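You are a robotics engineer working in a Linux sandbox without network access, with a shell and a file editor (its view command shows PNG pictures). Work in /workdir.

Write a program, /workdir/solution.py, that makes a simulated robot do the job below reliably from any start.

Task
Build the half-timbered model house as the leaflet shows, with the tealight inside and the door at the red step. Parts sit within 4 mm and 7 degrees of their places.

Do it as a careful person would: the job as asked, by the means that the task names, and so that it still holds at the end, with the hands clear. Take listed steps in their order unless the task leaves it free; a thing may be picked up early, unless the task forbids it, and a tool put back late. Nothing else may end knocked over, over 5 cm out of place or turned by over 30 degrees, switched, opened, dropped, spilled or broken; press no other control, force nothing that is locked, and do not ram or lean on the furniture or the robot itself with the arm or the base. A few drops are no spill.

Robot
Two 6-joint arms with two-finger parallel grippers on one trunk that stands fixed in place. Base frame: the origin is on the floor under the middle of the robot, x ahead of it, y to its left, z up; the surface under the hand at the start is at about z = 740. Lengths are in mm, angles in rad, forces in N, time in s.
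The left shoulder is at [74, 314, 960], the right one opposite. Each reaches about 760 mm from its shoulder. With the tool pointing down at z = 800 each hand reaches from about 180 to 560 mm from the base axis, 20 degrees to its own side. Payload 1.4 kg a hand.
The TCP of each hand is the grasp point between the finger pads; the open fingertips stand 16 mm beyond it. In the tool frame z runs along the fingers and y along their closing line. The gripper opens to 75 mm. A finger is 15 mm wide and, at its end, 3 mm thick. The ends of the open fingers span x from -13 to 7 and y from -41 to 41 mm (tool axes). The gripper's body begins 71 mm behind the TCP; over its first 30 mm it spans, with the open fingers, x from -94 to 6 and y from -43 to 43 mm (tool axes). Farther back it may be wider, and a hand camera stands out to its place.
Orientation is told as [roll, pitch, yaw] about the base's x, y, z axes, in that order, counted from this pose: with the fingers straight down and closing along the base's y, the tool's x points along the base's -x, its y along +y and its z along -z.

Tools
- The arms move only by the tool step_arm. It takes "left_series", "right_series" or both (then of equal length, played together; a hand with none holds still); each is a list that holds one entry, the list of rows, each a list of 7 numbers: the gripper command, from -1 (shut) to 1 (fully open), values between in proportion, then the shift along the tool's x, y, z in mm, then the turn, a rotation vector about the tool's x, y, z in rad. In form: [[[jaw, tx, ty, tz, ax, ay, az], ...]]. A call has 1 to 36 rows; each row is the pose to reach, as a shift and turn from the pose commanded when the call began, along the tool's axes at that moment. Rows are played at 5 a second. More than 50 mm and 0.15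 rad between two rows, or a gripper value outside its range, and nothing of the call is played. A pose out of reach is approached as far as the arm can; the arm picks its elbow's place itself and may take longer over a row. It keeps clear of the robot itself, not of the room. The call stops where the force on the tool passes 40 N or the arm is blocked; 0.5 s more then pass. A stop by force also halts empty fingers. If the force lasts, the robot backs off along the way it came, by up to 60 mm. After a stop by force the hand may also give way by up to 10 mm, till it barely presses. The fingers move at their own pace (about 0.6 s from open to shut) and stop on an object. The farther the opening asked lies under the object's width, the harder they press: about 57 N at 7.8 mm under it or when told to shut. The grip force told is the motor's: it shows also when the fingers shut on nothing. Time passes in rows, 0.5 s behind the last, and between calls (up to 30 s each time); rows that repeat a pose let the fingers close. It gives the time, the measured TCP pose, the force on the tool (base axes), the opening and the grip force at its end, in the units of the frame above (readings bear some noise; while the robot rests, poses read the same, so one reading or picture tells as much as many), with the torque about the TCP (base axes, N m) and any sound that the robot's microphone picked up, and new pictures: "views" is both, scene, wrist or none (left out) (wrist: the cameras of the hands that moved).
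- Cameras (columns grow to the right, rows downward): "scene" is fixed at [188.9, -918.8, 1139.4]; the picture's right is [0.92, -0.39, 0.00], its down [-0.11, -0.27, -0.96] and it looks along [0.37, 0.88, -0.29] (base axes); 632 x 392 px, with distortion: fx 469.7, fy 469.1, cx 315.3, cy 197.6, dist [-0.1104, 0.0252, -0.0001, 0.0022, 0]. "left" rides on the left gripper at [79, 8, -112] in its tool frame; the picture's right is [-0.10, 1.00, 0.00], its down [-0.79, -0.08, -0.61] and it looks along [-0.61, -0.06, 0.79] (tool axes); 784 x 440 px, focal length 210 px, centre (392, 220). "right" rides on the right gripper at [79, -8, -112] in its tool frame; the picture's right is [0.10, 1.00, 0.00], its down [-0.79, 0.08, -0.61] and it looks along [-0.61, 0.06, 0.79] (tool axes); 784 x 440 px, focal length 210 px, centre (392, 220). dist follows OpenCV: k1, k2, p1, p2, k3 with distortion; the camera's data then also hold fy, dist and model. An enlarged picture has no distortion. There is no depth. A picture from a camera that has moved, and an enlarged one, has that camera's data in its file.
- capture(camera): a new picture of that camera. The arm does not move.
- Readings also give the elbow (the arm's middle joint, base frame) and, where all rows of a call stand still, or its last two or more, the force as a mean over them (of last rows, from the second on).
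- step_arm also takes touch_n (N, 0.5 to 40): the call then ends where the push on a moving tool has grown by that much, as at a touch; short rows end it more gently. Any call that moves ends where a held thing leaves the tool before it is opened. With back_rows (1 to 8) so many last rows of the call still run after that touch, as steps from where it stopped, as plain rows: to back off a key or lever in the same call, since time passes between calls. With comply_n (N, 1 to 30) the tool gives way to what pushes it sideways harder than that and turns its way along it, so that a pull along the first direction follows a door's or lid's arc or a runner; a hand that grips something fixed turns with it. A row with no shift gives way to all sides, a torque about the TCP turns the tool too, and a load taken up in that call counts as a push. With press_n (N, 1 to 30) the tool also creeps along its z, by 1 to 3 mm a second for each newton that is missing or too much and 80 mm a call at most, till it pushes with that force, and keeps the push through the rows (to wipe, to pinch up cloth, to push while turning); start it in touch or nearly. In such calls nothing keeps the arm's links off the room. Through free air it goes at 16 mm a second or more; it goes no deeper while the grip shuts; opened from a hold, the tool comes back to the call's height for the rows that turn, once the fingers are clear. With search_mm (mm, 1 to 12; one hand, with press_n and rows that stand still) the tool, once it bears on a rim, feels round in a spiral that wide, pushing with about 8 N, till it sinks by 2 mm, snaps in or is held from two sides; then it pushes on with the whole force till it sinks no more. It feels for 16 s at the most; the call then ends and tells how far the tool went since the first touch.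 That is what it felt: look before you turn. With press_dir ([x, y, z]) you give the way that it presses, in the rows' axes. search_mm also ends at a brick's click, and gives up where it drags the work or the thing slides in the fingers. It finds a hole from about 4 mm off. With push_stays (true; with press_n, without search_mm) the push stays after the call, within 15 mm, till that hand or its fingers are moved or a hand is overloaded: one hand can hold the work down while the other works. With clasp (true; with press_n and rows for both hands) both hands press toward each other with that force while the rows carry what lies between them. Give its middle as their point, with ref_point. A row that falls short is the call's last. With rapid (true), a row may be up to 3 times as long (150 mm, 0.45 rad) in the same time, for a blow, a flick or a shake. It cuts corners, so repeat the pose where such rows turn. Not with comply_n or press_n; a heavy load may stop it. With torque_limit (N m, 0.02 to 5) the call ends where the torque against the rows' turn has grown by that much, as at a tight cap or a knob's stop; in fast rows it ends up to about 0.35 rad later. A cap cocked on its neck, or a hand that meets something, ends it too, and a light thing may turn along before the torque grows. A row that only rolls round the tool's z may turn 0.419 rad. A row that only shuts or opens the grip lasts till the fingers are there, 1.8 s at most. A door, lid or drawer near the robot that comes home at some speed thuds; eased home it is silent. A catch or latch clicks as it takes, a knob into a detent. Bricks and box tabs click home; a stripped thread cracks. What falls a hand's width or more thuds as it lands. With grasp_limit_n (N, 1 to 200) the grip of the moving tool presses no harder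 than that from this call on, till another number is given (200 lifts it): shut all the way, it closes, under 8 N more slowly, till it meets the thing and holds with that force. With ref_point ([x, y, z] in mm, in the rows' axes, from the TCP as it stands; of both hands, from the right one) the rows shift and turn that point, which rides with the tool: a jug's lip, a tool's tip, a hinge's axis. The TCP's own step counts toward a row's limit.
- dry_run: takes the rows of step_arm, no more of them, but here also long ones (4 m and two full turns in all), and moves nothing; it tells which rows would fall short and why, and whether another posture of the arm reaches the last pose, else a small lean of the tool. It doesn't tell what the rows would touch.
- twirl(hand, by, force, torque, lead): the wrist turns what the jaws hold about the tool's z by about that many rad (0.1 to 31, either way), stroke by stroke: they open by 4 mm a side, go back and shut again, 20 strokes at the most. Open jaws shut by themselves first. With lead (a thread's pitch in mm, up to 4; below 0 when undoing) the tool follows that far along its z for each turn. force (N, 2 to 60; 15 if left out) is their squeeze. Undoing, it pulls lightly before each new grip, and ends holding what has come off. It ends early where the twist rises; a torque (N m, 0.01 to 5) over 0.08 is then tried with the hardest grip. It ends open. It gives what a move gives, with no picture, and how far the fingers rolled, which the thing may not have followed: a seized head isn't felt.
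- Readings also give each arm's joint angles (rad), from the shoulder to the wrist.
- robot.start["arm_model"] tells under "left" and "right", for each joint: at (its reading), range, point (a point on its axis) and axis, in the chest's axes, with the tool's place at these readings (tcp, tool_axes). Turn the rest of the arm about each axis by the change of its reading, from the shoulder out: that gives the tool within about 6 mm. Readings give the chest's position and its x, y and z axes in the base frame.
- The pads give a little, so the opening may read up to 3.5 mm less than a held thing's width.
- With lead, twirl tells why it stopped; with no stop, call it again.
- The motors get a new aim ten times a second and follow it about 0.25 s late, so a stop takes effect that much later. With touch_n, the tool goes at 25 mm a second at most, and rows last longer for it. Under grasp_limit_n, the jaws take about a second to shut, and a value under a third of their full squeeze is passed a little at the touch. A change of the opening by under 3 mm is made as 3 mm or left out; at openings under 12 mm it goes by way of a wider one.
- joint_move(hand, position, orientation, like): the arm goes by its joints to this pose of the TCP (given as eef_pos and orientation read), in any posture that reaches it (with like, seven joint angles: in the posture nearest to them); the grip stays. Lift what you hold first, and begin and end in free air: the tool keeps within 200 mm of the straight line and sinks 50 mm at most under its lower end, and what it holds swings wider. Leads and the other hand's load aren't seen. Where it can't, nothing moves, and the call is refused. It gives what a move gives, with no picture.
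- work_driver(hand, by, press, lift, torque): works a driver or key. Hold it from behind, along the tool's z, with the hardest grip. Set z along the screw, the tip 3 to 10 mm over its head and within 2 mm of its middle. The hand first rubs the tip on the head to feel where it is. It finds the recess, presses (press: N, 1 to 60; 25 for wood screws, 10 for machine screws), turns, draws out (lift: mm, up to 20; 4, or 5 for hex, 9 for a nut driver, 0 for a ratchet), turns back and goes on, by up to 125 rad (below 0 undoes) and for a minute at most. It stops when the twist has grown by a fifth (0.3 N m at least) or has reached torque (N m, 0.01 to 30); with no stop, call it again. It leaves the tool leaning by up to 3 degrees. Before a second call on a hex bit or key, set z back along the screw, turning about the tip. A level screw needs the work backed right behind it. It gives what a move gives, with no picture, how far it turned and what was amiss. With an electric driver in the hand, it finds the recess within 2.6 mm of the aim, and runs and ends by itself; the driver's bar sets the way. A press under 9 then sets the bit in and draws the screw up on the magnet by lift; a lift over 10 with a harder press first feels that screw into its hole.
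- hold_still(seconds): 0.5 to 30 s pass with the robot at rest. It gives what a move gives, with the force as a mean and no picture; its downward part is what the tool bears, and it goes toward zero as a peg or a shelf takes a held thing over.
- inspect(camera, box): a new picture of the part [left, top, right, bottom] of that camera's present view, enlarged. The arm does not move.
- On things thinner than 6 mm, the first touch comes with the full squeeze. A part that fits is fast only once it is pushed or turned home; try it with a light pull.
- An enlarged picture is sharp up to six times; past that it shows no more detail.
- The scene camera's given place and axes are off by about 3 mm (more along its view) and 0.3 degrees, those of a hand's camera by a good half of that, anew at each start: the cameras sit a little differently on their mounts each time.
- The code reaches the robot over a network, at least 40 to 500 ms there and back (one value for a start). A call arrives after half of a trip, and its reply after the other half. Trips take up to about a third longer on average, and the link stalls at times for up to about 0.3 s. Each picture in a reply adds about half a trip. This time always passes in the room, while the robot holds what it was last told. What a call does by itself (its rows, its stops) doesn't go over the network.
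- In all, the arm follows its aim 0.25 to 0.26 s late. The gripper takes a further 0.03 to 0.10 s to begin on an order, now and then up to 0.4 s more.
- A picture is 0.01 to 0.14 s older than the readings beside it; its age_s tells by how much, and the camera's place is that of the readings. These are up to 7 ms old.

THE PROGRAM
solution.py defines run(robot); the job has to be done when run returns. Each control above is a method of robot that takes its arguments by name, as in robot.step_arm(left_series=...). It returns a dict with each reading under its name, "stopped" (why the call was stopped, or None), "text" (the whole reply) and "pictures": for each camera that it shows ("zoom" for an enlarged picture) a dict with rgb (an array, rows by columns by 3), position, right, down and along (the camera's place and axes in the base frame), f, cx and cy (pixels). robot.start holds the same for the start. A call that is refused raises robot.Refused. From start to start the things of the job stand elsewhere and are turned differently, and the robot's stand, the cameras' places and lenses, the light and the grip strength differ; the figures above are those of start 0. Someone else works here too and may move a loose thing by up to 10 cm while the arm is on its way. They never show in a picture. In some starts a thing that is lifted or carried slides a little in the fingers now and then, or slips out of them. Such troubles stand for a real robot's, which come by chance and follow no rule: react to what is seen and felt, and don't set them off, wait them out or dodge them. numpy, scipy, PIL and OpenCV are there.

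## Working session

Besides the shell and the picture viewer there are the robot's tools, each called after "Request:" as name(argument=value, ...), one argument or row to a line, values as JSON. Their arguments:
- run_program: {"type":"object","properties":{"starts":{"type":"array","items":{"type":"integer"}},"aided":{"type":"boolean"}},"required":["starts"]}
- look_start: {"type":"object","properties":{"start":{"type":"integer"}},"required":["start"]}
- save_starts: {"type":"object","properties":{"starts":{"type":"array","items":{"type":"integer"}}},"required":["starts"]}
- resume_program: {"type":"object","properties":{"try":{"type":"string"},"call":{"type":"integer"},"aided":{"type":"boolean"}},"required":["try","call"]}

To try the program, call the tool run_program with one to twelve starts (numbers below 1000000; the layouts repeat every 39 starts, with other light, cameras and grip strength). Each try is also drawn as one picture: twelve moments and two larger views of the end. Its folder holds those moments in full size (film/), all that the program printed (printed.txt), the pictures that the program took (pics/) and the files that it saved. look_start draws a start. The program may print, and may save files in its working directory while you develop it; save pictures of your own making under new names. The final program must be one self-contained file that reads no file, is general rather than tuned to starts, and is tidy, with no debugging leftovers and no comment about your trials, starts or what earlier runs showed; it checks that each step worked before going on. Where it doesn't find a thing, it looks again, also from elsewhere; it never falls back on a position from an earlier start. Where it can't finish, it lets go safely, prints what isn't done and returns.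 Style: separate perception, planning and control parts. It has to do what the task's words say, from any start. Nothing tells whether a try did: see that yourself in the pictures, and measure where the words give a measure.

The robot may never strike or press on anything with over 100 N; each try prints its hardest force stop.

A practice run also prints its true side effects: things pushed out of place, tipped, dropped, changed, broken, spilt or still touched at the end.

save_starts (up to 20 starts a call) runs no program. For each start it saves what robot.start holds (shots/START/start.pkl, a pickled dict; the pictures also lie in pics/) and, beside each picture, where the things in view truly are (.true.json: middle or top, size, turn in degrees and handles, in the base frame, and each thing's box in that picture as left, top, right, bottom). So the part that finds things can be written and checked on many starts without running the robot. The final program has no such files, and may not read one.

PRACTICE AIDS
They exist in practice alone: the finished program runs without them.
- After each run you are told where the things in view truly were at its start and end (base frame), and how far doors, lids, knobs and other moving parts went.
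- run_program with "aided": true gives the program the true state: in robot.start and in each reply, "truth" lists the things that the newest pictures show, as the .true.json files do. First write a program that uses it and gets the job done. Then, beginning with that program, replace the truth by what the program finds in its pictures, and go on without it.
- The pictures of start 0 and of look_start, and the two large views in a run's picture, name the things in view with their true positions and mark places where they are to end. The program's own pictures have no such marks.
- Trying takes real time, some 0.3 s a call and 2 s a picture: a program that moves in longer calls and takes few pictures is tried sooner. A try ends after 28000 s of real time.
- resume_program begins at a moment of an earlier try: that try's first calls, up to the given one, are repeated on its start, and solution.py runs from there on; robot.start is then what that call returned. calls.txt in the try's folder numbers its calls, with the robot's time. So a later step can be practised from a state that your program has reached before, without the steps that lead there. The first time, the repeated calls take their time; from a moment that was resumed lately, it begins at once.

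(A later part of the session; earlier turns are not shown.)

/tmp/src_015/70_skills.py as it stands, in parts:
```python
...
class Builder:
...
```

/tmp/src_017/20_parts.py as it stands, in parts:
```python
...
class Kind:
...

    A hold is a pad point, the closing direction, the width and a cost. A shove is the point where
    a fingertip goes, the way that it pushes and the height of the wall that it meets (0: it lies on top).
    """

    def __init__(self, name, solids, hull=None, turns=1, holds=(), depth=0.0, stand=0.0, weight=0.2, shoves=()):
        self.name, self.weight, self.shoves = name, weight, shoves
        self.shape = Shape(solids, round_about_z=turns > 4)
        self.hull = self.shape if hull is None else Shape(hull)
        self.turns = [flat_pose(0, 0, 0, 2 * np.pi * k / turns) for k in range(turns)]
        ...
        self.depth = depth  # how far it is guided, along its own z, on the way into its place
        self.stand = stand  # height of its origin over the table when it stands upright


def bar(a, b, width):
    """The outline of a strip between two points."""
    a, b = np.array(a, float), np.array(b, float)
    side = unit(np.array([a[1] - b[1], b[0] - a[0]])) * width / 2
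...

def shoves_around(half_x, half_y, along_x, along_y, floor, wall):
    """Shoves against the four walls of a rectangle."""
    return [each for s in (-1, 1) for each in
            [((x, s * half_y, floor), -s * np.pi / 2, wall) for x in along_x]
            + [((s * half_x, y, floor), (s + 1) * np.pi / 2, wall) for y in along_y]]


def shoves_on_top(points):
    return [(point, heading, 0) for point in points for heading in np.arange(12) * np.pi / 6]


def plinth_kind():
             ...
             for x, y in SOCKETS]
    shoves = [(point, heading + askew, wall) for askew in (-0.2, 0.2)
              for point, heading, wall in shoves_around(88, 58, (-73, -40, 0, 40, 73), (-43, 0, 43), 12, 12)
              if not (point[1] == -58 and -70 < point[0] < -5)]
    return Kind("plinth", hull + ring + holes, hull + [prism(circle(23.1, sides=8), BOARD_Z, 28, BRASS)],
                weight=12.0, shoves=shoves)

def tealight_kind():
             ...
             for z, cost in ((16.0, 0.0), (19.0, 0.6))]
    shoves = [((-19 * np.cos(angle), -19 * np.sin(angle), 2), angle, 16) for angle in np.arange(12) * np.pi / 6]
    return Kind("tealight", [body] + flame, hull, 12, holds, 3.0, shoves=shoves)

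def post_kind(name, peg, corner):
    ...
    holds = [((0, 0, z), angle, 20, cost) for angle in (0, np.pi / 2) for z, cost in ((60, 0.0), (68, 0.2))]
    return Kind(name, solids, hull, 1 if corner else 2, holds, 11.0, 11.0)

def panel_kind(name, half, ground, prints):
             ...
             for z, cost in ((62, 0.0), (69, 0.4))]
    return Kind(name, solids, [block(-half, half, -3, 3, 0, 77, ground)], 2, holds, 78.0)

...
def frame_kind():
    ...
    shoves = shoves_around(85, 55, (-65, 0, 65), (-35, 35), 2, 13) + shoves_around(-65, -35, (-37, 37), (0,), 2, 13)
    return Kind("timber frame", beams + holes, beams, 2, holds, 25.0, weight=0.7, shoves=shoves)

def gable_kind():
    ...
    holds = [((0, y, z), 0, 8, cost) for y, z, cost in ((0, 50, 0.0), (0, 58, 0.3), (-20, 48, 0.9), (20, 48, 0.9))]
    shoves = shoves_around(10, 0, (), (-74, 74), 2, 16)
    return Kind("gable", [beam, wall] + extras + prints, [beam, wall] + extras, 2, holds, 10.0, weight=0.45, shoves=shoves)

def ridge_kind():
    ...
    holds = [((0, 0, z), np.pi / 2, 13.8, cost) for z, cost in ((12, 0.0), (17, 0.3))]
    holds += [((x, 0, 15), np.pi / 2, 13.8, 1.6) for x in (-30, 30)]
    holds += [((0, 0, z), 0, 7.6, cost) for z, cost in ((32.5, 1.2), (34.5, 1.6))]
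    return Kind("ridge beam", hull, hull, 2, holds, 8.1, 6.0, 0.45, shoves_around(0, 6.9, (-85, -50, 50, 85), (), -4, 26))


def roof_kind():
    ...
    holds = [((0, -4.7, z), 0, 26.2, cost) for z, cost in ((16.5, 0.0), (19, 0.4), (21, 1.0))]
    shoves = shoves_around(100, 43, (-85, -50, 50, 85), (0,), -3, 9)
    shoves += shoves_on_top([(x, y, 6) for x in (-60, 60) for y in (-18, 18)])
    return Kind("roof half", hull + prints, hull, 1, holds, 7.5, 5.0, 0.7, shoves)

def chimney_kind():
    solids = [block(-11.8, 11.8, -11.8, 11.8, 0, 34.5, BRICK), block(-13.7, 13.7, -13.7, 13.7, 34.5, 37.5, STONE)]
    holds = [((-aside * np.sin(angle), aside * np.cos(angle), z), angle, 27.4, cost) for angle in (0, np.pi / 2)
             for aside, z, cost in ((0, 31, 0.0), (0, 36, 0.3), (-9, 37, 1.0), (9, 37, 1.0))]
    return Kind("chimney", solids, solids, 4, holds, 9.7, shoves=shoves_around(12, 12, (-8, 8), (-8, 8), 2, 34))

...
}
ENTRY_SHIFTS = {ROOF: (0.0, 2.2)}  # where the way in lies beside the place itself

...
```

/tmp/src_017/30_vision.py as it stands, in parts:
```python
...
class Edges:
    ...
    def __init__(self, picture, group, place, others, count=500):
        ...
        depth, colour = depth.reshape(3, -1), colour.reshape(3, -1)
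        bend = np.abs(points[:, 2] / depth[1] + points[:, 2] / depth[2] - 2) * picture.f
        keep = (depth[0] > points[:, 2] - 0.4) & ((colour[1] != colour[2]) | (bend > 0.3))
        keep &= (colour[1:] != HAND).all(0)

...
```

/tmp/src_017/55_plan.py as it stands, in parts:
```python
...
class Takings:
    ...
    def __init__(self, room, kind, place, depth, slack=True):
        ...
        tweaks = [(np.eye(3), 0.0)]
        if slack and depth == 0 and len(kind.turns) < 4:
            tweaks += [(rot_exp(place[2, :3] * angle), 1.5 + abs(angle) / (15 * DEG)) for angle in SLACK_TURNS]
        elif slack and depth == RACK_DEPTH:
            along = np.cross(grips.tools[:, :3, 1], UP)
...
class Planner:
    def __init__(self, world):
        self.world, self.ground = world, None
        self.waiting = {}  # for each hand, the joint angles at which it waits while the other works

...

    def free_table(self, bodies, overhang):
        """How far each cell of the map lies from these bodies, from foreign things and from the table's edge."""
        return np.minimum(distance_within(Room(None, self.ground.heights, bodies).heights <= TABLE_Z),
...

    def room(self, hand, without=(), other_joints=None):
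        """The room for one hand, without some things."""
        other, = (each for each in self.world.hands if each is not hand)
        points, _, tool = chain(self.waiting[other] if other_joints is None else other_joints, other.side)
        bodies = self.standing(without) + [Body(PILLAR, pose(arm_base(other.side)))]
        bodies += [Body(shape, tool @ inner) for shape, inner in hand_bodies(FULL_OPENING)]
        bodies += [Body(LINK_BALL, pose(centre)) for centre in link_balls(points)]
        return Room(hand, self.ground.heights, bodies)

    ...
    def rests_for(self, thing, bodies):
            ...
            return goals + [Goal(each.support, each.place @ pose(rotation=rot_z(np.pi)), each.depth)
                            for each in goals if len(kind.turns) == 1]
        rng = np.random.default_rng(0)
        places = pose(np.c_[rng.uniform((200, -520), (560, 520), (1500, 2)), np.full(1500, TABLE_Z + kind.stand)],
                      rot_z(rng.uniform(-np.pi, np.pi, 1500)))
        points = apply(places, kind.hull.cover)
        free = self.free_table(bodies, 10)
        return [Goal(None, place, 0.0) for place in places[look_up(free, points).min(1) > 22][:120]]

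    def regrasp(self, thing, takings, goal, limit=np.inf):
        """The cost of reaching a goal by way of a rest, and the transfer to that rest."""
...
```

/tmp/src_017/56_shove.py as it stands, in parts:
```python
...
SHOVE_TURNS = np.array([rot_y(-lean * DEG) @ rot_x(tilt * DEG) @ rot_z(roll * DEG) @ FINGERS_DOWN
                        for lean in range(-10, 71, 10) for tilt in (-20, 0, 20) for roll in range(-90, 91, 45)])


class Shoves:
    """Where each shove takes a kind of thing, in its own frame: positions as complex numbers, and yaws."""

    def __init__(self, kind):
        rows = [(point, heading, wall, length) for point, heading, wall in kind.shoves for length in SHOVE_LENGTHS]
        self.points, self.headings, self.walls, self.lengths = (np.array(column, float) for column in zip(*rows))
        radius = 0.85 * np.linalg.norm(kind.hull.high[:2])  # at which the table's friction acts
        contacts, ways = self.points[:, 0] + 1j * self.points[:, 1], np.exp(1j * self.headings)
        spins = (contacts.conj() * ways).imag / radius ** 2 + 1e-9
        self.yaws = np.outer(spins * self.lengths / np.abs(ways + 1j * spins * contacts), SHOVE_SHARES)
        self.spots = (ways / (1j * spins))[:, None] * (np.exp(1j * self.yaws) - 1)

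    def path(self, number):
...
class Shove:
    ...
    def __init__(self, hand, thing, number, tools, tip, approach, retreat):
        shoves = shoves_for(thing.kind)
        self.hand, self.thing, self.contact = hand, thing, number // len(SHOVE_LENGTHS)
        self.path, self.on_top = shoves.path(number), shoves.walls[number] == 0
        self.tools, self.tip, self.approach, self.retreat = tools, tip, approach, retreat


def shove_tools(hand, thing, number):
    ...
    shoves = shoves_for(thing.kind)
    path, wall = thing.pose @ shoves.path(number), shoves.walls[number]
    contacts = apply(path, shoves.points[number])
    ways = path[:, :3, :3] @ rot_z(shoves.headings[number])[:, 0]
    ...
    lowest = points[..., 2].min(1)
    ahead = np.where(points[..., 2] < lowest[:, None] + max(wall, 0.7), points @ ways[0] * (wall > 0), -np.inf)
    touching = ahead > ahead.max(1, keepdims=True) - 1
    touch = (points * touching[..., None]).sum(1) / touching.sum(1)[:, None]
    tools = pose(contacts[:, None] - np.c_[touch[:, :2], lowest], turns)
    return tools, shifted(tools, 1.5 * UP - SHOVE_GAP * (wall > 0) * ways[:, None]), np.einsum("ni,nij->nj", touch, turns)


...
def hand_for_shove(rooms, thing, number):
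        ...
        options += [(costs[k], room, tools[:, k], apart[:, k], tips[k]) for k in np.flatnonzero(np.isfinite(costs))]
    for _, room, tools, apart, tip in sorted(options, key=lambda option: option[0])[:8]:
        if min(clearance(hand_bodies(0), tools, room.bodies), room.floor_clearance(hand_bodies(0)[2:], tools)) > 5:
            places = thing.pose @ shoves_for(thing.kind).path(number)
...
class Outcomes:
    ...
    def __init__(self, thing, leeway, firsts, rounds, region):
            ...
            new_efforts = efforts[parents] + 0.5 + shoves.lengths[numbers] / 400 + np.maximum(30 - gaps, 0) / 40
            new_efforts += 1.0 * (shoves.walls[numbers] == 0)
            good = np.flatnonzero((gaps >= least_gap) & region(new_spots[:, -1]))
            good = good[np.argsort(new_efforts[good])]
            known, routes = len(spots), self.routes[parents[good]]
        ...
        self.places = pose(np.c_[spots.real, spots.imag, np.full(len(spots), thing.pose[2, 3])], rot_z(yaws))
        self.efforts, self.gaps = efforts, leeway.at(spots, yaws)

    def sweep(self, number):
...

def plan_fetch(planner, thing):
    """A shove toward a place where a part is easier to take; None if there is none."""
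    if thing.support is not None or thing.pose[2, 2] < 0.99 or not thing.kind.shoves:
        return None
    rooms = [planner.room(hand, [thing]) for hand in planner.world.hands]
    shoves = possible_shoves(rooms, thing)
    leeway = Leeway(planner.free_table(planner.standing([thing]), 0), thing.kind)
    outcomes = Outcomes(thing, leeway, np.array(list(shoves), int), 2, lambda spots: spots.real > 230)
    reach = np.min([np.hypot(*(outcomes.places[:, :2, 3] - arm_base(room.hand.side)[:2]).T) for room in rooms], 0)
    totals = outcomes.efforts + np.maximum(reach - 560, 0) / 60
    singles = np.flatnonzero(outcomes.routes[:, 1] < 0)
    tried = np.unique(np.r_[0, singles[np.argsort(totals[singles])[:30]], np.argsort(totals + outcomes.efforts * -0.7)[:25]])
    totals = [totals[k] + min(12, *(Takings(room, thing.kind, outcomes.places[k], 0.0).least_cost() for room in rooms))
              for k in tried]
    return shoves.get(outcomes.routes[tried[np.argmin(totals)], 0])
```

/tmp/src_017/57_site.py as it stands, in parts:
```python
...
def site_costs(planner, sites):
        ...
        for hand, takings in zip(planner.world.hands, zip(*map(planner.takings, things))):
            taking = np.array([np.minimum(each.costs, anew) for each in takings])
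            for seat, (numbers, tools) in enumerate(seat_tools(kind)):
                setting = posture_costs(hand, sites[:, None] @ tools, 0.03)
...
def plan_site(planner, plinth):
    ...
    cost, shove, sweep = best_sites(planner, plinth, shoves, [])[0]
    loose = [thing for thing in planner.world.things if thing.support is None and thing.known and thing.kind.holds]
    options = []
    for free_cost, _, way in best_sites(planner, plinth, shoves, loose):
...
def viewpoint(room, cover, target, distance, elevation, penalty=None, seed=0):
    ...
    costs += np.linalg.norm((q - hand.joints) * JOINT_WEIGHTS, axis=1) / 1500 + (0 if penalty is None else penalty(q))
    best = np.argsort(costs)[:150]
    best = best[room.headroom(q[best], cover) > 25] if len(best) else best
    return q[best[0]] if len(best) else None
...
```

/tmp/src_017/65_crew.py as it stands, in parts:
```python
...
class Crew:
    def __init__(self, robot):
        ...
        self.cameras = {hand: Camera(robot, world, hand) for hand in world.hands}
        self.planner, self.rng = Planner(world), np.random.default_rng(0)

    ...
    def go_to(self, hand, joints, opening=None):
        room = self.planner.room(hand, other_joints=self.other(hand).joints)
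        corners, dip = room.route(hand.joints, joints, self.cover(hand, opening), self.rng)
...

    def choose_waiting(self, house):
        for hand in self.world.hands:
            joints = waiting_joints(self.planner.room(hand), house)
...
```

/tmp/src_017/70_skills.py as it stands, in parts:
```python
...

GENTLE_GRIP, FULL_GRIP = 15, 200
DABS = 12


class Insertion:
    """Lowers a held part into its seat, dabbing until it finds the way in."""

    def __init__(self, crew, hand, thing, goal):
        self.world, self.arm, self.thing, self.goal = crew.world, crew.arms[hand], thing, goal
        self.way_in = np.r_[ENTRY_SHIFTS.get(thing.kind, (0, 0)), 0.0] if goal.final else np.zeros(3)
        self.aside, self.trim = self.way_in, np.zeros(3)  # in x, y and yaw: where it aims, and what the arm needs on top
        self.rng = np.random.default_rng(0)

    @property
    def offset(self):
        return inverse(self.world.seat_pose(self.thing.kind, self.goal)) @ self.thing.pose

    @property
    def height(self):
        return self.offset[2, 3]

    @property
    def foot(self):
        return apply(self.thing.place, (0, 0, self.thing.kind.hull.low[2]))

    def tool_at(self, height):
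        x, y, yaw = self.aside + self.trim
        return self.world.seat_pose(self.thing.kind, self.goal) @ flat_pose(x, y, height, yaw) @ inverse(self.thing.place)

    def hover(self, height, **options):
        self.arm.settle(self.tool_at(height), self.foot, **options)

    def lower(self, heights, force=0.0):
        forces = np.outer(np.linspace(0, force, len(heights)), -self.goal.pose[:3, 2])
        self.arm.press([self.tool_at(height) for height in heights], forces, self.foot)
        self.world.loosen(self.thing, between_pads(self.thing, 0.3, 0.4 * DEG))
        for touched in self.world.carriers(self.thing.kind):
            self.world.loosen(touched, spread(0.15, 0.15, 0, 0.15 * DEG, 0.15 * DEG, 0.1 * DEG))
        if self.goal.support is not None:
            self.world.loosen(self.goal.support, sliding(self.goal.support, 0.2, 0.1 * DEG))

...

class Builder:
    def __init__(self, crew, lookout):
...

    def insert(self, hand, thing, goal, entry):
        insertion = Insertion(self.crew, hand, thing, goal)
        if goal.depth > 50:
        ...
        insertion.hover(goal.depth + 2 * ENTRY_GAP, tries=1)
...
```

```bash
cd /workdir && cat dev/ed.py
python3 - <<'E'
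exec(open('dev/ed.py').read())
edit('src/20_parts.py',
 ('''    holds += [((0, 0, z), 0, 7.6, cost) for z, cost in ((32.5, 1.2), (34.5, 1.6))]\n''',''),
 ('25.0, weight=0.7, shoves=shoves)','25.0, weight=1.1, shoves=shoves)'),
 ('10.0, weight=0.45, shoves=shoves)','10.0, weight=0.7, shoves=shoves)'),
 ('8.1, 6.0, 0.45, shoves_around','8.1, 6.0, 0.5, shoves_around'),
 ('7.5, 5.0, 0.7, shoves)','7.5, 5.0, 0.9, shoves)'),
 ('''ENTRY_SHIFTS = {''','''PEG_TOPS = (103.0, 91.0)  # a panel passes these on its way down to the grooves
ENTRY_SHIFTS = {'''))
edit('src/30_vision.py',
 ('''        bend = np.abs(points[:, 2] / depth[1] + points[:, 2] / depth[2] - 2) * picture.f
        keep = (depth[0] > points[:, 2] - 0.4) & ((colour[1] != colour[2]) | (bend > 0.3))
''','''        before, after = (points[:, 2] / depth[1:] - 1) * picture.f
        printed = (colour[1] != colour[2]) & (np.abs(after - before) < 12)  # a print at a grazing angle tells nothing
        keep = (depth[0] > points[:, 2] - 0.4) & (printed | (np.abs(before + after) > 0.3))
'''))
swap('src/70_skills.py','GENTLE_GRIP, FULL_GRIP','class Builder:','''GENTLE_GRIP, FULL_GRIP = 15, 200
DABS = 15
DAB_DEPTH = 3.8
MOST_TRIM = np.array([2.5, 2.5, 0.03])


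class Insertion:
    """Lowers a held part into its seat, dabbing until it finds the way in."""

    def __init__(self, crew, hand, thing, goal):
        self.world, self.arm, self.thing, self.goal = crew.world, crew.arms[hand], thing, goal
        self.way_in = np.r_[ENTRY_SHIFTS.get(thing.kind, (0, 0)), 0.0] if goal.final else np.zeros(3)
        self.aside, self.trim = self.way_in, np.zeros(3)  # in x, y and yaw: where it aims, and what the arm needs on top
        self.lag = 2.3  # so far the part stays over its command on the way down
        self.misses, self.rng = 0, np.random.default_rng(len(self.world.riders(goal.support)) + thing.tries)

    @property
    def offset(self):
        return inverse(self.world.seat_pose(self.thing.kind, self.goal)) @ self.thing.pose

    @property
    def height(self):
        return self.offset[2, 3]

    @property
    def foot(self):
        return apply(self.thing.place, (0, 0, self.thing.kind.hull.low[2]))

    def tool_at(self, height):
        x, y, yaw = self.aside + self.trim
        return self.world.seat_pose(self.thing.kind, self.goal) @ flat_pose(x, y, height, yaw) @ inverse(self.thing.place)

    def hover(self, height, **options):
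        self.arm.settle(self.tool_at(height), self.foot, **options)

    def lower(self, heights, force=0.0):
        forces = np.outer(np.linspace(0, force, len(heights)), -self.goal.pose[:3, 2])
        self.arm.press([self.tool_at(height - self.lag) for height in heights], forces, self.foot)
        self.world.loosen(self.thing, between_pads(self.thing, 0.3, 0.4 * DEG))
        for touched in self.world.carriers(self.thing.kind):
            self.world.loosen(touched, spread(0.15, 0.15, 0, 0.15 * DEG, 0.15 * DEG, 0.1 * DEG))
        if self.goal.support is not None:
            self.world.loosen(self.goal.support, sliding(self.goal.support, 0.2, 0.1 * DEG))

    def is_past(self, rim):
        return self.height < rim - 1.3

    def aim_anew(self, rim):
        """Learns from a dab that met the rim, and aims a little elsewhere."""
        self.misses += 1
        miss = np.r_[self.offset[:2, 3], yaw_of(self.offset)] - self.aside
        self.trim = np.clip(self.trim - 0.4 * np.clip(miss, -MOST_TRIM, MOST_TRIM), -MOST_TRIM, MOST_TRIM)
        self.aside = self.way_in + self.rng.uniform(-1, 1, 3) * (1, 1, 0.008) * min(0.3 * (self.misses - 1), 2.2)
        self.lag = min(self.lag + 0.7 * max(self.height - rim - 0.8, 0), 5.5)

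    def dab(self, rim):
        """Comes down lightly on a rim; tells whether the part went past it."""
        top, bottom = np.clip(self.height, rim, rim + 2) + 3 + self.lag, max(rim - DAB_DEPTH, -1.0)
        self.lower(np.r_[top, top, top, np.linspace(top, bottom, 9)[1:], bottom, bottom])
        return self.is_past(rim)

    def sink(self):
        """Follows the guides down; tells whether the part is near enough home to be let go."""
        stride, force = 5.0, 0.0
        while self.height > 1.5 and force < 4:
            before = self.height
            self.lower(np.linspace(before, max(before - stride, -1.0), 7)[1:], force)
            if self.height < before - min(0.3 * stride, 0.5 * before):
                stride = 16.0
            elif self.height > self.goal.depth - 3:
                return False
            else:
                stride, force = 5.0, force + 1.5
        if self.height > min(0.35 * self.goal.depth + 0.6, 7):
            return False
        self.aside = self.aside - 1.2 * self.way_in
        self.lower(np.linspace(self.height, -1.0, 6), 0.7)
        return True


''')
swap('src/70_skills.py','    def insert(self, hand',None,'''    def insert(self, hand, thing, goal, entry):
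        insertion, rims = Insertion(self.crew, hand, thing, goal), [goal.depth]
        if goal.depth > 50 and np.hypot(*np.subtract(*entry.corners)[:2]) < 1:
            rims = [*PEG_TOPS, goal.depth]
        elif goal.depth > 50:
            self.arms[hand].settle(shifted(insertion.tool_at(0), entry.corners[-1]), insertion.foot, 1.5)
        insertion.hover(rims[0] + 2 * ENTRY_GAP, tries=1)
        if goal.support is None:
            return insertion.lower(np.linspace(4, -1.0, 7), 0.5)
        missed = None
        for _ in range(DABS + len(rims)):
            self.lookout.sight_work(hand, thing, goal, True)
            self.check_grip(hand)
            if missed is not None:
                insertion.aim_anew(missed)
            rim = next((each for each in rims if not insertion.is_past(each)), goal.depth)
            missed = None if insertion.dab(rim) else rim
            if missed is None and rim == goal.depth:
                if insertion.sink():
                    return
                missed = rim
                if insertion.height < rim - 6:
                    self.arms[hand].glide(insertion.tool_at(rim + ENTRY_GAP))
        raise Trouble(f"the {thing.kind.name} doesn't go into its place")
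''')
E
cat dev/ed.py | head -0; tail -30 src/70_skills.py | head -5
```

```text
def edit(f,*pairs):
    f='/workdir/'+f; s=open(f).read()
    for a,b in pairs:
        assert s.count(a)==1,(f,a,s.count(a))
        s=s.replace(a,b)
    open(f,'w').write(s)
def swap(f,start,end,new):
    """replaces from the line holding start up to (not including) the line holding end"""
    f='/workdir/'+f; s=open(f).read(); assert s.count(start)==1,(start,s.count(start)); i=s.rfind('\n',0,s.index(start))+1
    j=len(s) if end is None else s.rfind('\n',0,s.index(end,i+len(start)))+1
    open(f,'w').write(s[:i]+new+s[j:])
            place = flat_pose(*thing.pose[:2, 3], goal.pose[2, 3], yaw_of(thing.pose))
            self.world.reset(thing, None, place, sliding(thing, 2, 2 * DEG) + FLAT)
        else:
            self.lookout.confirm(hand, thing, goal)
            thing.seat = goal if goal.final else None
```

```bash
cd /workdir && python3 - <<'E'
exec(open('dev/ed.py').read())
edit('src/70_skills.py',
 ('''        self.misses, self.rng = 0, np.random.default_rng(len(self.world.riders(goal.support)) + thing.tries)''',
  '''        self.misses, self.rng = 0, crew.rng'''))

# ---- parts: falls, recovery holds, shoves
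edit('src/20_parts.py',
 ('''    A hold is a pad point, the closing direction, the width and a cost. A shove is the point where
    a fingertip goes, the way that it pushes and the height of the wall that it meets (0: it lies on top).
    """

    def __init__(self, name, solids, hull=None, turns=1, holds=(), depth=0.0, stand=0.0, weight=0.2, shoves=()):
        self.name, self.weight, self.shoves = name, weight, shoves
''','''    A hold is a pad point, the closing direction, the width and a cost. A shove is the point where
    a fingertip goes, the way that it pushes, the height of the wall that it meets, and how high up
    that wall it may touch. The falls are the turns by which the thing can come to lie on a side.
    """

    def __init__(self, name, solids, hull=None, turns=1, holds=(), depth=0.0, stand=0.0, weight=0.2, shoves=(), falls=()):
        self.name, self.weight, self.shoves, self.falls = name, weight, shoves, falls
'''),
 ('''        self.stand = stand  # height of its origin over the table when it stands upright
''','''        self.stand = stand  # height of its origin over the table when it stands upright

    def lying(self, turn, floor):
        """Its pose when it lies turned like this on a floor, with its middle over the origin."""
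        return pose(np.r_[-(turn @ self.shape.middle)[:2], floor - (self.hull.corners @ turn[2]).min()], turn)
'''),
 ('''def shoves_around(half_x, half_y, along_x, along_y, floor, wall):
    """Shoves against the four walls of a rectangle."""
    return [each for s in (-1, 1) for each in
            [((x, s * half_y, floor), -s * np.pi / 2, wall) for x in along_x]
            + [((s * half_x, y, floor), (s + 1) * np.pi / 2, wall) for y in along_y]]


def shoves_on_top(points):
    return [(point, heading, 0) for point in points for heading in np.arange(12) * np.pi / 6]
''','''def shoves_around(half_x, half_y, along_x, along_y, floor, wall, highest=np.inf, askew=(0.0,)):
    """Shoves against the four walls of a rectangle."""
    return [(point, heading + turn, wall, highest) for turn in askew for s in (-1, 1) for point, heading in
            [((x, s * half_y, floor), -s * np.pi / 2) for x in along_x]
            + [((s * half_x, y, floor), (s + 1) * np.pi / 2) for y in along_y]]


def side_falls(count):
    return [rot_y(np.pi / 2) @ rot_z(k * np.pi / 2) for k in range(count)]


def shallow_holds(z, aside, width, cost):
    """Holds near each face of a square upright, for the fingertips alone."""
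    return [((-s * aside * np.sin(angle), s * aside * np.cos(angle), z), angle, width, cost)
            for angle in (0, np.pi / 2) for s in (-1, 1)]
'''),
 ('''    shoves = [(point, heading + askew, wall) for askew in (-0.2, 0.2)
              for point, heading, wall in shoves_around(88, 58, (-73, -40, 0, 40, 73), (-43, 0, 43), 12, 12)
              if not (point[1] == -58 and -70 < point[0] < -5)]
''','''    shoves = [(point, *rest) for point, *rest in shoves_around(88, 58, (-73, -40, 0, 40, 73), (-43, 0, 43), 12, 12, askew=(-0.2, 0.2))
              if not (point[1] == -58 and -70 < point[0] < -5)]
'''),
 ('''    shoves = [((-19 * np.cos(angle), -19 * np.sin(angle), 2), angle, 16) for angle in np.arange(12) * np.pi / 6]
    return Kind("tealight", [body] + flame, hull, 12, holds, 3.0, shoves=shoves)''',
  '''    shoves = [((-19 * np.cos(angle), -19 * np.sin(angle), 9), angle, 9, 9) for angle in np.arange(24) * np.pi / 12]
    return Kind("tealight", [body] + flame, hull, 12, holds, 3.0, shoves=shoves, falls=side_falls(1))'''),
 ('''    return Kind(name, solids, hull, 1 if corner else 2, holds, 11.0, 11.0)''',
  '''    holds += shallow_holds(60, 5, 20, 1.5)
    return Kind(name, solids, hull, 1 if corner else 2, holds, 11.0, 11.0, falls=side_falls(4 if corner else 2))'''),
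 ('''    return Kind(name, solids, [block(-half, half, -3, 3, 0, 77, ground)], 2, holds, 78.0)''',
  '''    holds += [((0, y, 48), 0, 2 * half, 3.0) for y in (-8.5, 8.5) if 2 * half < 65]
    return Kind(name, solids, [block(-half, half, -3, 3, 0, 77, ground)], 2, holds, 78.0, falls=[rot_x(np.pi / 2)])'''),
 ('''    shoves = shoves_around(10, 0, (), (-74, 74), 2, 16)
''','''    shoves = shoves_around(10, 80, (0,), (-70, -40, 40, 70), 2, 10, 8)
'''),
 ('''for x in (-30, 30)]
    return Kind("ridge beam", hull, hull, 2, holds, 8.1, 6.0, 0.5, shoves_around(0, 6.9, (-85, -50, 50, 85), (), -4, 26))''',
  '''for x in (-30, 30)]
    holds += [((x, 0, 17), np.pi / 2, 13.8, 2.6) for x in (-50, 50)]
    shoves = shoves_around(0, 6.9, (-60, -30, 30, 60), (), -4, 26, 4) + shoves_around(100, 0, (), (0,), 2, 20)
    return Kind("ridge beam", hull, hull, 2, holds, 8.1, 6.0, 0.5, shoves)'''),
 ('''    shoves = shoves_around(100, 43, (-85, -50, 50, 85), (0,), -3, 9)
    shoves += shoves_on_top([(x, y, 6) for x in (-60, 60) for y in (-18, 18)])
''','''    shoves = shoves_around(100, 43, (-85, -45, 45, 85), (-28, 0, 28), -2, 8, askew=(-0.2, 0.2))
'''),
 ('''    holds = [((-aside * np.sin(angle), aside * np.cos(angle), z), angle, 27.4, cost) for angle in (0, np.pi / 2)
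             for aside, z, cost in ((0, 31, 0.0), (0, 36, 0.3), (-9, 37, 1.0), (9, 37, 1.0))]
    return Kind("chimney", solids, solids, 4, holds, 9.7, shoves=shoves_around(12, 12, (-8, 8), (-8, 8), 2, 34))''',
  '''    holds = [((0, 0, z), angle, 27.4, cost) for angle in (0, np.pi / 2) for z, cost in ((31, 0.0), (36, 0.3))]
    return Kind("chimney", solids, solids, 4, holds + shallow_holds(37, 9, 27.4, 1.0), 9.7, weight=0.1,
                shoves=shoves_around(12, 12, (-4, 4), (-4, 4), 6, 31, 6), falls=side_falls(1))'''),
)
E
grep -n "shoves_around(85" src/20_parts.py
```

```text
129:    shoves = shoves_around(85, 55, (-65, 0, 65), (-35, 35), 2, 13) + shoves_around(-65, -35, (-37, 37), (0,), 2, 13)
```

```bash
cd /workdir && python3 - <<'E'
exec(open('dev/ed.py').read())
edit('src/20_parts.py',("shoves_around(10, 80, (0,), (-70, -40, 40, 70), 2, 10, 8)","shoves_around(10, 80, (0,), (-74, 74), 2, 16, 9)"))
edit('src/56_shove.py',
 ('''                        for lean in range(-10, 71, 10) for tilt in (-20, 0, 20) for roll in range(-90, 91, 45)])
''','''                        for lean in (*range(-10, 41, 10), 46, 51, 55, 58, 61) for tilt in (-20, 0, 20)
                        for roll in (-90, -70, -45, 0, 45, 70, 90)])
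SHOVE_REACH = 735.0
'''),
 ('''        rows = [(point, heading, wall, length) for point, heading, wall in kind.shoves for length in SHOVE_LENGTHS]
        self.points, self.headings, self.walls, self.lengths = (np.array(column, float) for column in zip(*rows))
        radius = 0.85 * np.linalg.norm(kind.hull.high[:2])  # at which the table's friction acts
        contacts, ways = self.points[:, 0] + 1j * self.points[:, 1], np.exp(1j * self.headings)
''','''        radius = 0.85 * np.linalg.norm(kind.hull.high[:2])  # at which the table's friction acts
        rows = [(*shove, length * np.clip(radius / 45, 0.55, 1)) for shove in kind.shoves for length in SHOVE_LENGTHS]
        self.points, self.headings, self.walls, self.highest, self.lengths = (np.array(column, float) for column in zip(*rows))
        self.contacts = contacts = self.points[:, 0] + 1j * self.points[:, 1]
        ways = np.exp(1j * self.headings)
'''),
 ('''        shoves = shoves_for(thing.kind)
        self.hand, self.thing, self.contact = hand, thing, number // len(SHOVE_LENGTHS)
        self.path, self.on_top = shoves.path(number), shoves.walls[number] == 0
        self.tools, self.tip, self.approach, self.retreat = tools, tip, approach, retreat
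''','''        self.hand, self.thing, self.contact = hand, thing, number // len(SHOVE_LENGTHS)
        self.path, self.tools, self.tip = shoves_for(thing.kind).path(number), tools, tip
        self.approach, self.retreat = approach, retreat
'''),
 ('''    path, wall = thing.pose @ shoves.path(number), shoves.walls[number]
''','''    path = thing.pose @ shoves.path(number)
'''),
 ('''    ahead = np.where(points[..., 2] < lowest[:, None] + max(wall, 0.7), points @ ways[0] * (wall > 0), -np.inf)
    touching = ahead > ahead.max(1, keepdims=True) - 1
    touch = (points * touching[..., None]).sum(1) / touching.sum(1)[:, None]
    tools = pose(contacts[:, None] - np.c_[touch[:, :2], lowest], turns)
    return tools, shifted(tools, 1.5 * UP - SHOVE_GAP * (wall > 0) * ways[:, None]), np.einsum("ni,nij->nj", touch, turns)
''','''    ahead = np.where(points[..., 2] < lowest[:, None] + shoves.walls[number], points @ ways[0], -np.inf)
    touching = ahead > ahead.max(1, keepdims=True) - 1
    touch = (points * touching[..., None]).sum(1) / touching.sum(1)[:, None]
    low = touch[:, 2] - lowest < shoves.highest[number]
    tools = pose(contacts[:, None] - np.c_[touch[:, :2], lowest][low], turns[low])
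    return tools, shifted(tools, 1.5 * UP - SHOVE_GAP * ways[:, None]), np.einsum("ni,nij->nj", touch[low], turns[low])
'''),
 ('''    for _, room, tools, apart, tip in sorted(options, key=lambda option: option[0])[:8]:
''','''    for _, room, tools, apart, tip in sorted(options, key=lambda option: option[0])[:12]:
'''),
 ('''            new_efforts += 1.0 * (shoves.walls[numbers] == 0)
            good = np.flatnonzero((gaps >= least_gap) & region(new_spots[:, -1]))
''','''            touched = reach_to(spots[parents] + np.exp(1j * yaws[parents]) * shoves.contacts[numbers])
            new_efforts += np.maximum(touched - SHOVE_REACH + 30, 0) / 40
            good = np.flatnonzero((gaps >= least_gap) & region(new_spots[:, -1]) & ((touched < SHOVE_REACH) | (step == 0)))
'''),
 ('''class Shoves:
''','''def reach_to(spots):
    """How far positions, given as complex numbers, lie from the nearer arm."""
    return np.minimum(*(np.abs(spots - complex(*arm_base(side)[:2])) for side in (-1, 1)))


class Shoves:
'''),
 ('''        self.efforts, self.gaps = efforts, leeway.at(spots, yaws)
''','''        self.efforts, self.gaps, self.reaches = efforts, leeway.at(spots, yaws), reach_to(spots)
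'''))
swap('src/56_shove.py','def plan_fetch(planner, thing):',None,'''def plan_fetch(planner, thing):
    """A shove toward a place where a part is easier to take; None if there is none."""
    if thing.support is not None or thing.pose[2, 2] < 0.99 or not thing.kind.shoves:
        return None
    kind, rooms = thing.kind, [planner.room(hand, [thing]) for hand in planner.world.hands]
    shoves, farthest = possible_shoves(rooms, thing), max(reach_to(complex(*thing.pose[:2, 3])), 620) + 0.3 * kind.hull.radius
    leeway = Leeway(planner.free_table(planner.standing([thing]), 0), kind)
    outcomes = Outcomes(thing, leeway, np.array(list(shoves), int), 4,
                        lambda spots: (spots.real > 230) & (reach_to(spots) < farthest))
    totals = outcomes.efforts + np.maximum(outcomes.reaches - 600, 0) / 60 + 0.7 * (outcomes.routes[:, 0] >= 0)
    tried = np.unique(np.r_[0, np.argsort(totals)[:60], np.argsort(totals - planner.rng.gumbel(size=len(totals)))[:90]])

    def takings(number):
        return [Takings(room, kind, outcomes.places[number], 0.0) for room in rooms]

    options = sorted(((totals[k], takings(k), k) for k in tried),
                     key=lambda option: option[0] + min(each.costs.min() for each in option[1]))
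    _, best = min((total + min(15, *(each.least_cost() for each in ways)), k)
                  for rank, (total, ways, k) in enumerate(options) if rank < 20 or k == 0)
    return shoves.get(outcomes.routes[best, 0])


def plan_unblocking(planner, thing):
    """A move that takes a loose part out from between an arm and a part that it can't get at; None if there is none."""
    spot = thing.pose[:3, 3]
    home = min((arm_base(hand.side) - spot for hand in planner.world.hands), key=np.linalg.norm)
    lane = Body(LANE, flat_pose(*spot[:2], TABLE_Z, np.arctan2(home[1], home[0])))
    loose = [each for each in planner.loose_parts()
             if each is not thing and clearance([(each.kind.hull, np.eye(4))], each.pose[None], [lane]) < 0]
    for each in sorted(loose, key=lambda each: gap(each.pose, thing.pose)[0]):
        if move := planner.clearing(each, [lane]) or plan_fetch(planner, each):
            return move
    return None
''')
edit('src/56_shove.py',('''SHOVE_REACH = 735.0
''','''SHOVE_REACH = 735.0
LANE = Shape([block(-40, 220, -90, 90, -10, 100, HAND)])  # the room that a leaning hand needs before a part
'''))
edit('src/55_plan.py',
 ('''        if slack and depth == 0 and len(kind.turns) < 4:
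            tweaks += [(rot_exp(place[2, :3] * angle), 1.5 + abs(angle) / (15 * DEG)) for angle in SLACK_TURNS]
''','''        if slack and depth == 0:
            tweaks += [(rot_exp(place[2, :3] * angle), 1.5 + abs(angle) / (15 * DEG))
                       for angle in SLACK_TURNS if abs(angle) * len(kind.turns) < 3]
'''),
 ('''        self.world, self.ground = world, None
''','''        self.world, self.ground, self.rng = world, None, np.random.default_rng(0)
'''),
 ('''    def free_table(self, bodies, overhang):
''','''    def loose_parts(self):
        return [thing for thing in self.world.things if thing.support is None and thing.known and thing.kind.holds]

    def free_table(self, bodies, overhang):
'''),
 ('''        """The room for one hand, without some things."""
        other, = (each for each in self.world.hands if each is not hand)
        points, _, tool = chain(self.waiting[other] if other_joints is None else other_joints, other.side)
        bodies = self.standing(without) + [Body(PILLAR, pose(arm_base(other.side)))]
        bodies += [Body(shape, tool @ inner) for shape, inner in hand_bodies(FULL_OPENING)]
        bodies += [Body(LINK_BALL, pose(centre)) for centre in link_balls(points)]
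''','''        """The room for one hand, without some things; the other arm waits, or stands in each of the given postures."""
        other, = (each for each in self.world.hands if each is not hand)
        bodies = self.standing(without) + [Body(PILLAR, pose(arm_base(other.side)))]
        movers = hand_bodies(FULL_OPENING) + [(thing.kind.hull, thing.place) for thing in self.world.riders(other)]
        for joints in other_joints or [self.waiting[other]]:
            points, _, tool = chain(joints, other.side)
            bodies += [Body(shape, tool @ inner) for shape, inner in movers]
            bodies += [Body(LINK_BALL, pose(centre)) for centre in link_balls(points)]
'''),
 ('''    def room(self, hand, without=(), other_joints=None):''','''    def room(self, hand, without=(), other_joints=()):'''),
 ('''                            for each in goals if len(kind.turns) == 1]
        rng = np.random.default_rng(0)
        places = pose(np.c_[rng.uniform((200, -520), (560, 520), (1500, 2)), np.full(1500, TABLE_Z + kind.stand)],
                      rot_z(rng.uniform(-np.pi, np.pi, 1500)))
        points = apply(places, kind.hull.cover)
        free = self.free_table(bodies, 10)
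        return [Goal(None, place, 0.0) for place in places[look_up(free, points).min(1) > 22][:120]]
''','''                            for each in goals if len(kind.turns) == 1]
        return self.table_rests(kind, bodies)

    def table_rests(self, kind, bodies):
        places = pose(np.c_[self.rng.uniform((200, -560), (600, 560), (3000, 2)), np.full(3000, TABLE_Z + kind.stand)],
                      rot_z(self.rng.uniform(-np.pi, np.pi, 3000)))
        roomy = look_up(self.free_table(bodies, 10), apply(places, kind.hull.cover)).min(1) > 22
        return [Goal(None, place, 0.0) for place in places[roomy][:150]]
'''))
edit('src/57_site.py',
 ('''    loose = [thing for thing in planner.world.things if thing.support is None and thing.known and thing.kind.holds]
''','''    loose = planner.loose_parts()
'''),
 ('''            taking = np.array([np.minimum(each.costs, anew) for each in takings])
''','''            rests = things[0].support is None or any(np.isfinite(each.costs).any() for each in takings)
            taking = np.array([np.minimum(each.costs, anew if rests else np.inf) for each in takings])
'''),
 ('''    best = np.argsort(costs)[:150]
''','''    best = np.argsort(costs)[:250]
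'''))
open('src/57_site.py','a').write('''

def watching_joints(room, spot, face):
    """A posture with a view of a spot along a given line; None if the present one will do, or there is none."""
    hand = room.hand

    def askew(q):
        cameras = forward(q, hand.side) @ hand.camera.place
        return 8 * np.maximum(0.55 - np.abs(unit(spot - cameras[..., :3, 3]) @ face), 0)

    across, down, along = apply(inverse(hand.camera.pose), spot)
    if askew(hand.joints) < 1.6 and abs(across) < 1.5 * along and 0.1 * along < -down < 0.9 * along:
        return None
    return viewpoint(room, cover_of(hand_bodies(FULL_OPENING)), spot, 420, 30 * DEG, askew)
''')
edit('src/65_crew.py',
 ('other_joints=self.other(hand).joints)','other_joints=[self.other(hand).joints])'),
 ('self.planner, self.rng = Planner(world), np.random.default_rng(0)','self.planner, self.rng = Planner(world), np.random.default_rng(1)'),
 ('''    def choose_waiting(self, house):
''','''    def post_watcher(self, hand, thing, setting):
        """Has the other hand look at a held part's goal from the side that this hand's camera can't see."""
        watcher, goal = self.other(hand), setting.goal
        tool = goal.pose @ inverse(thing.place)
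        postures = [hand.joints] + [joints_for(each, hand.side) for each in (tool, shifted(tool, setting.retreat.corners[-1]))]
        room = self.planner.room(watcher, other_joints=postures)
        joints = watching_joints(room, apply(goal.pose, (0, 0, goal.depth)), tool[:3, 1])
        if joints is not None:
            with contextlib.suppress(Trouble):
                self.go_to(watcher, joints)

    def choose_waiting(self, house):
'''))
E
grep -n "on_top\|wall > 0\|walls" src/*.py dev/*.py | cut -c1-150
```

```text
src/20_parts.py:54:    """Shoves against the four walls of a rectangle."""
src/56_shove.py:28:        self.points, self.headings, self.walls, self.highest, self.lengths = (np.array(column, float) for column in zip(*rows))
src/56_shove.py:62:    ahead = np.where(points[..., 2] < lowest[:, None] + shoves.walls[number], points @ ways[0], -np.inf)
src/70_skills.py:117:            arm.push(tools, shove.tip, *((2.0, 3.0) if shove.on_top else (0.6 * thing.kind.weight, min(0.5 + thing.kind.weight, 1
src/70_skills.py:122:        apart = shifted(hand.pose, 3 * UP + SHOVE_GAP * unit((tools[-2] - tools[-1])[:3, 3]) * (not shove.on_top))
dev/hook.py:66:def _sh(b,s): _Dev.meant=s.thing.pose@s.path[-1]; _tr('SHOVE',s.thing.kind.name,s.hand.name,_f(s.thing.pose),'->',_f(_Dev.meant),f'lean
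dev/plan.py:21:        if verbose: print('  shove',sh.thing.kind.name,sh.hand.name,f(sh.thing.pose),'lean %.0f'%lean(sh.tools[0]),'top' if sh.on_top e
dev/plan.py:42:                    if sh: shove(sh); txt+=f" {kind.name[:2]}-{'top' if sh.on_top else 'shove'}"; continue
```

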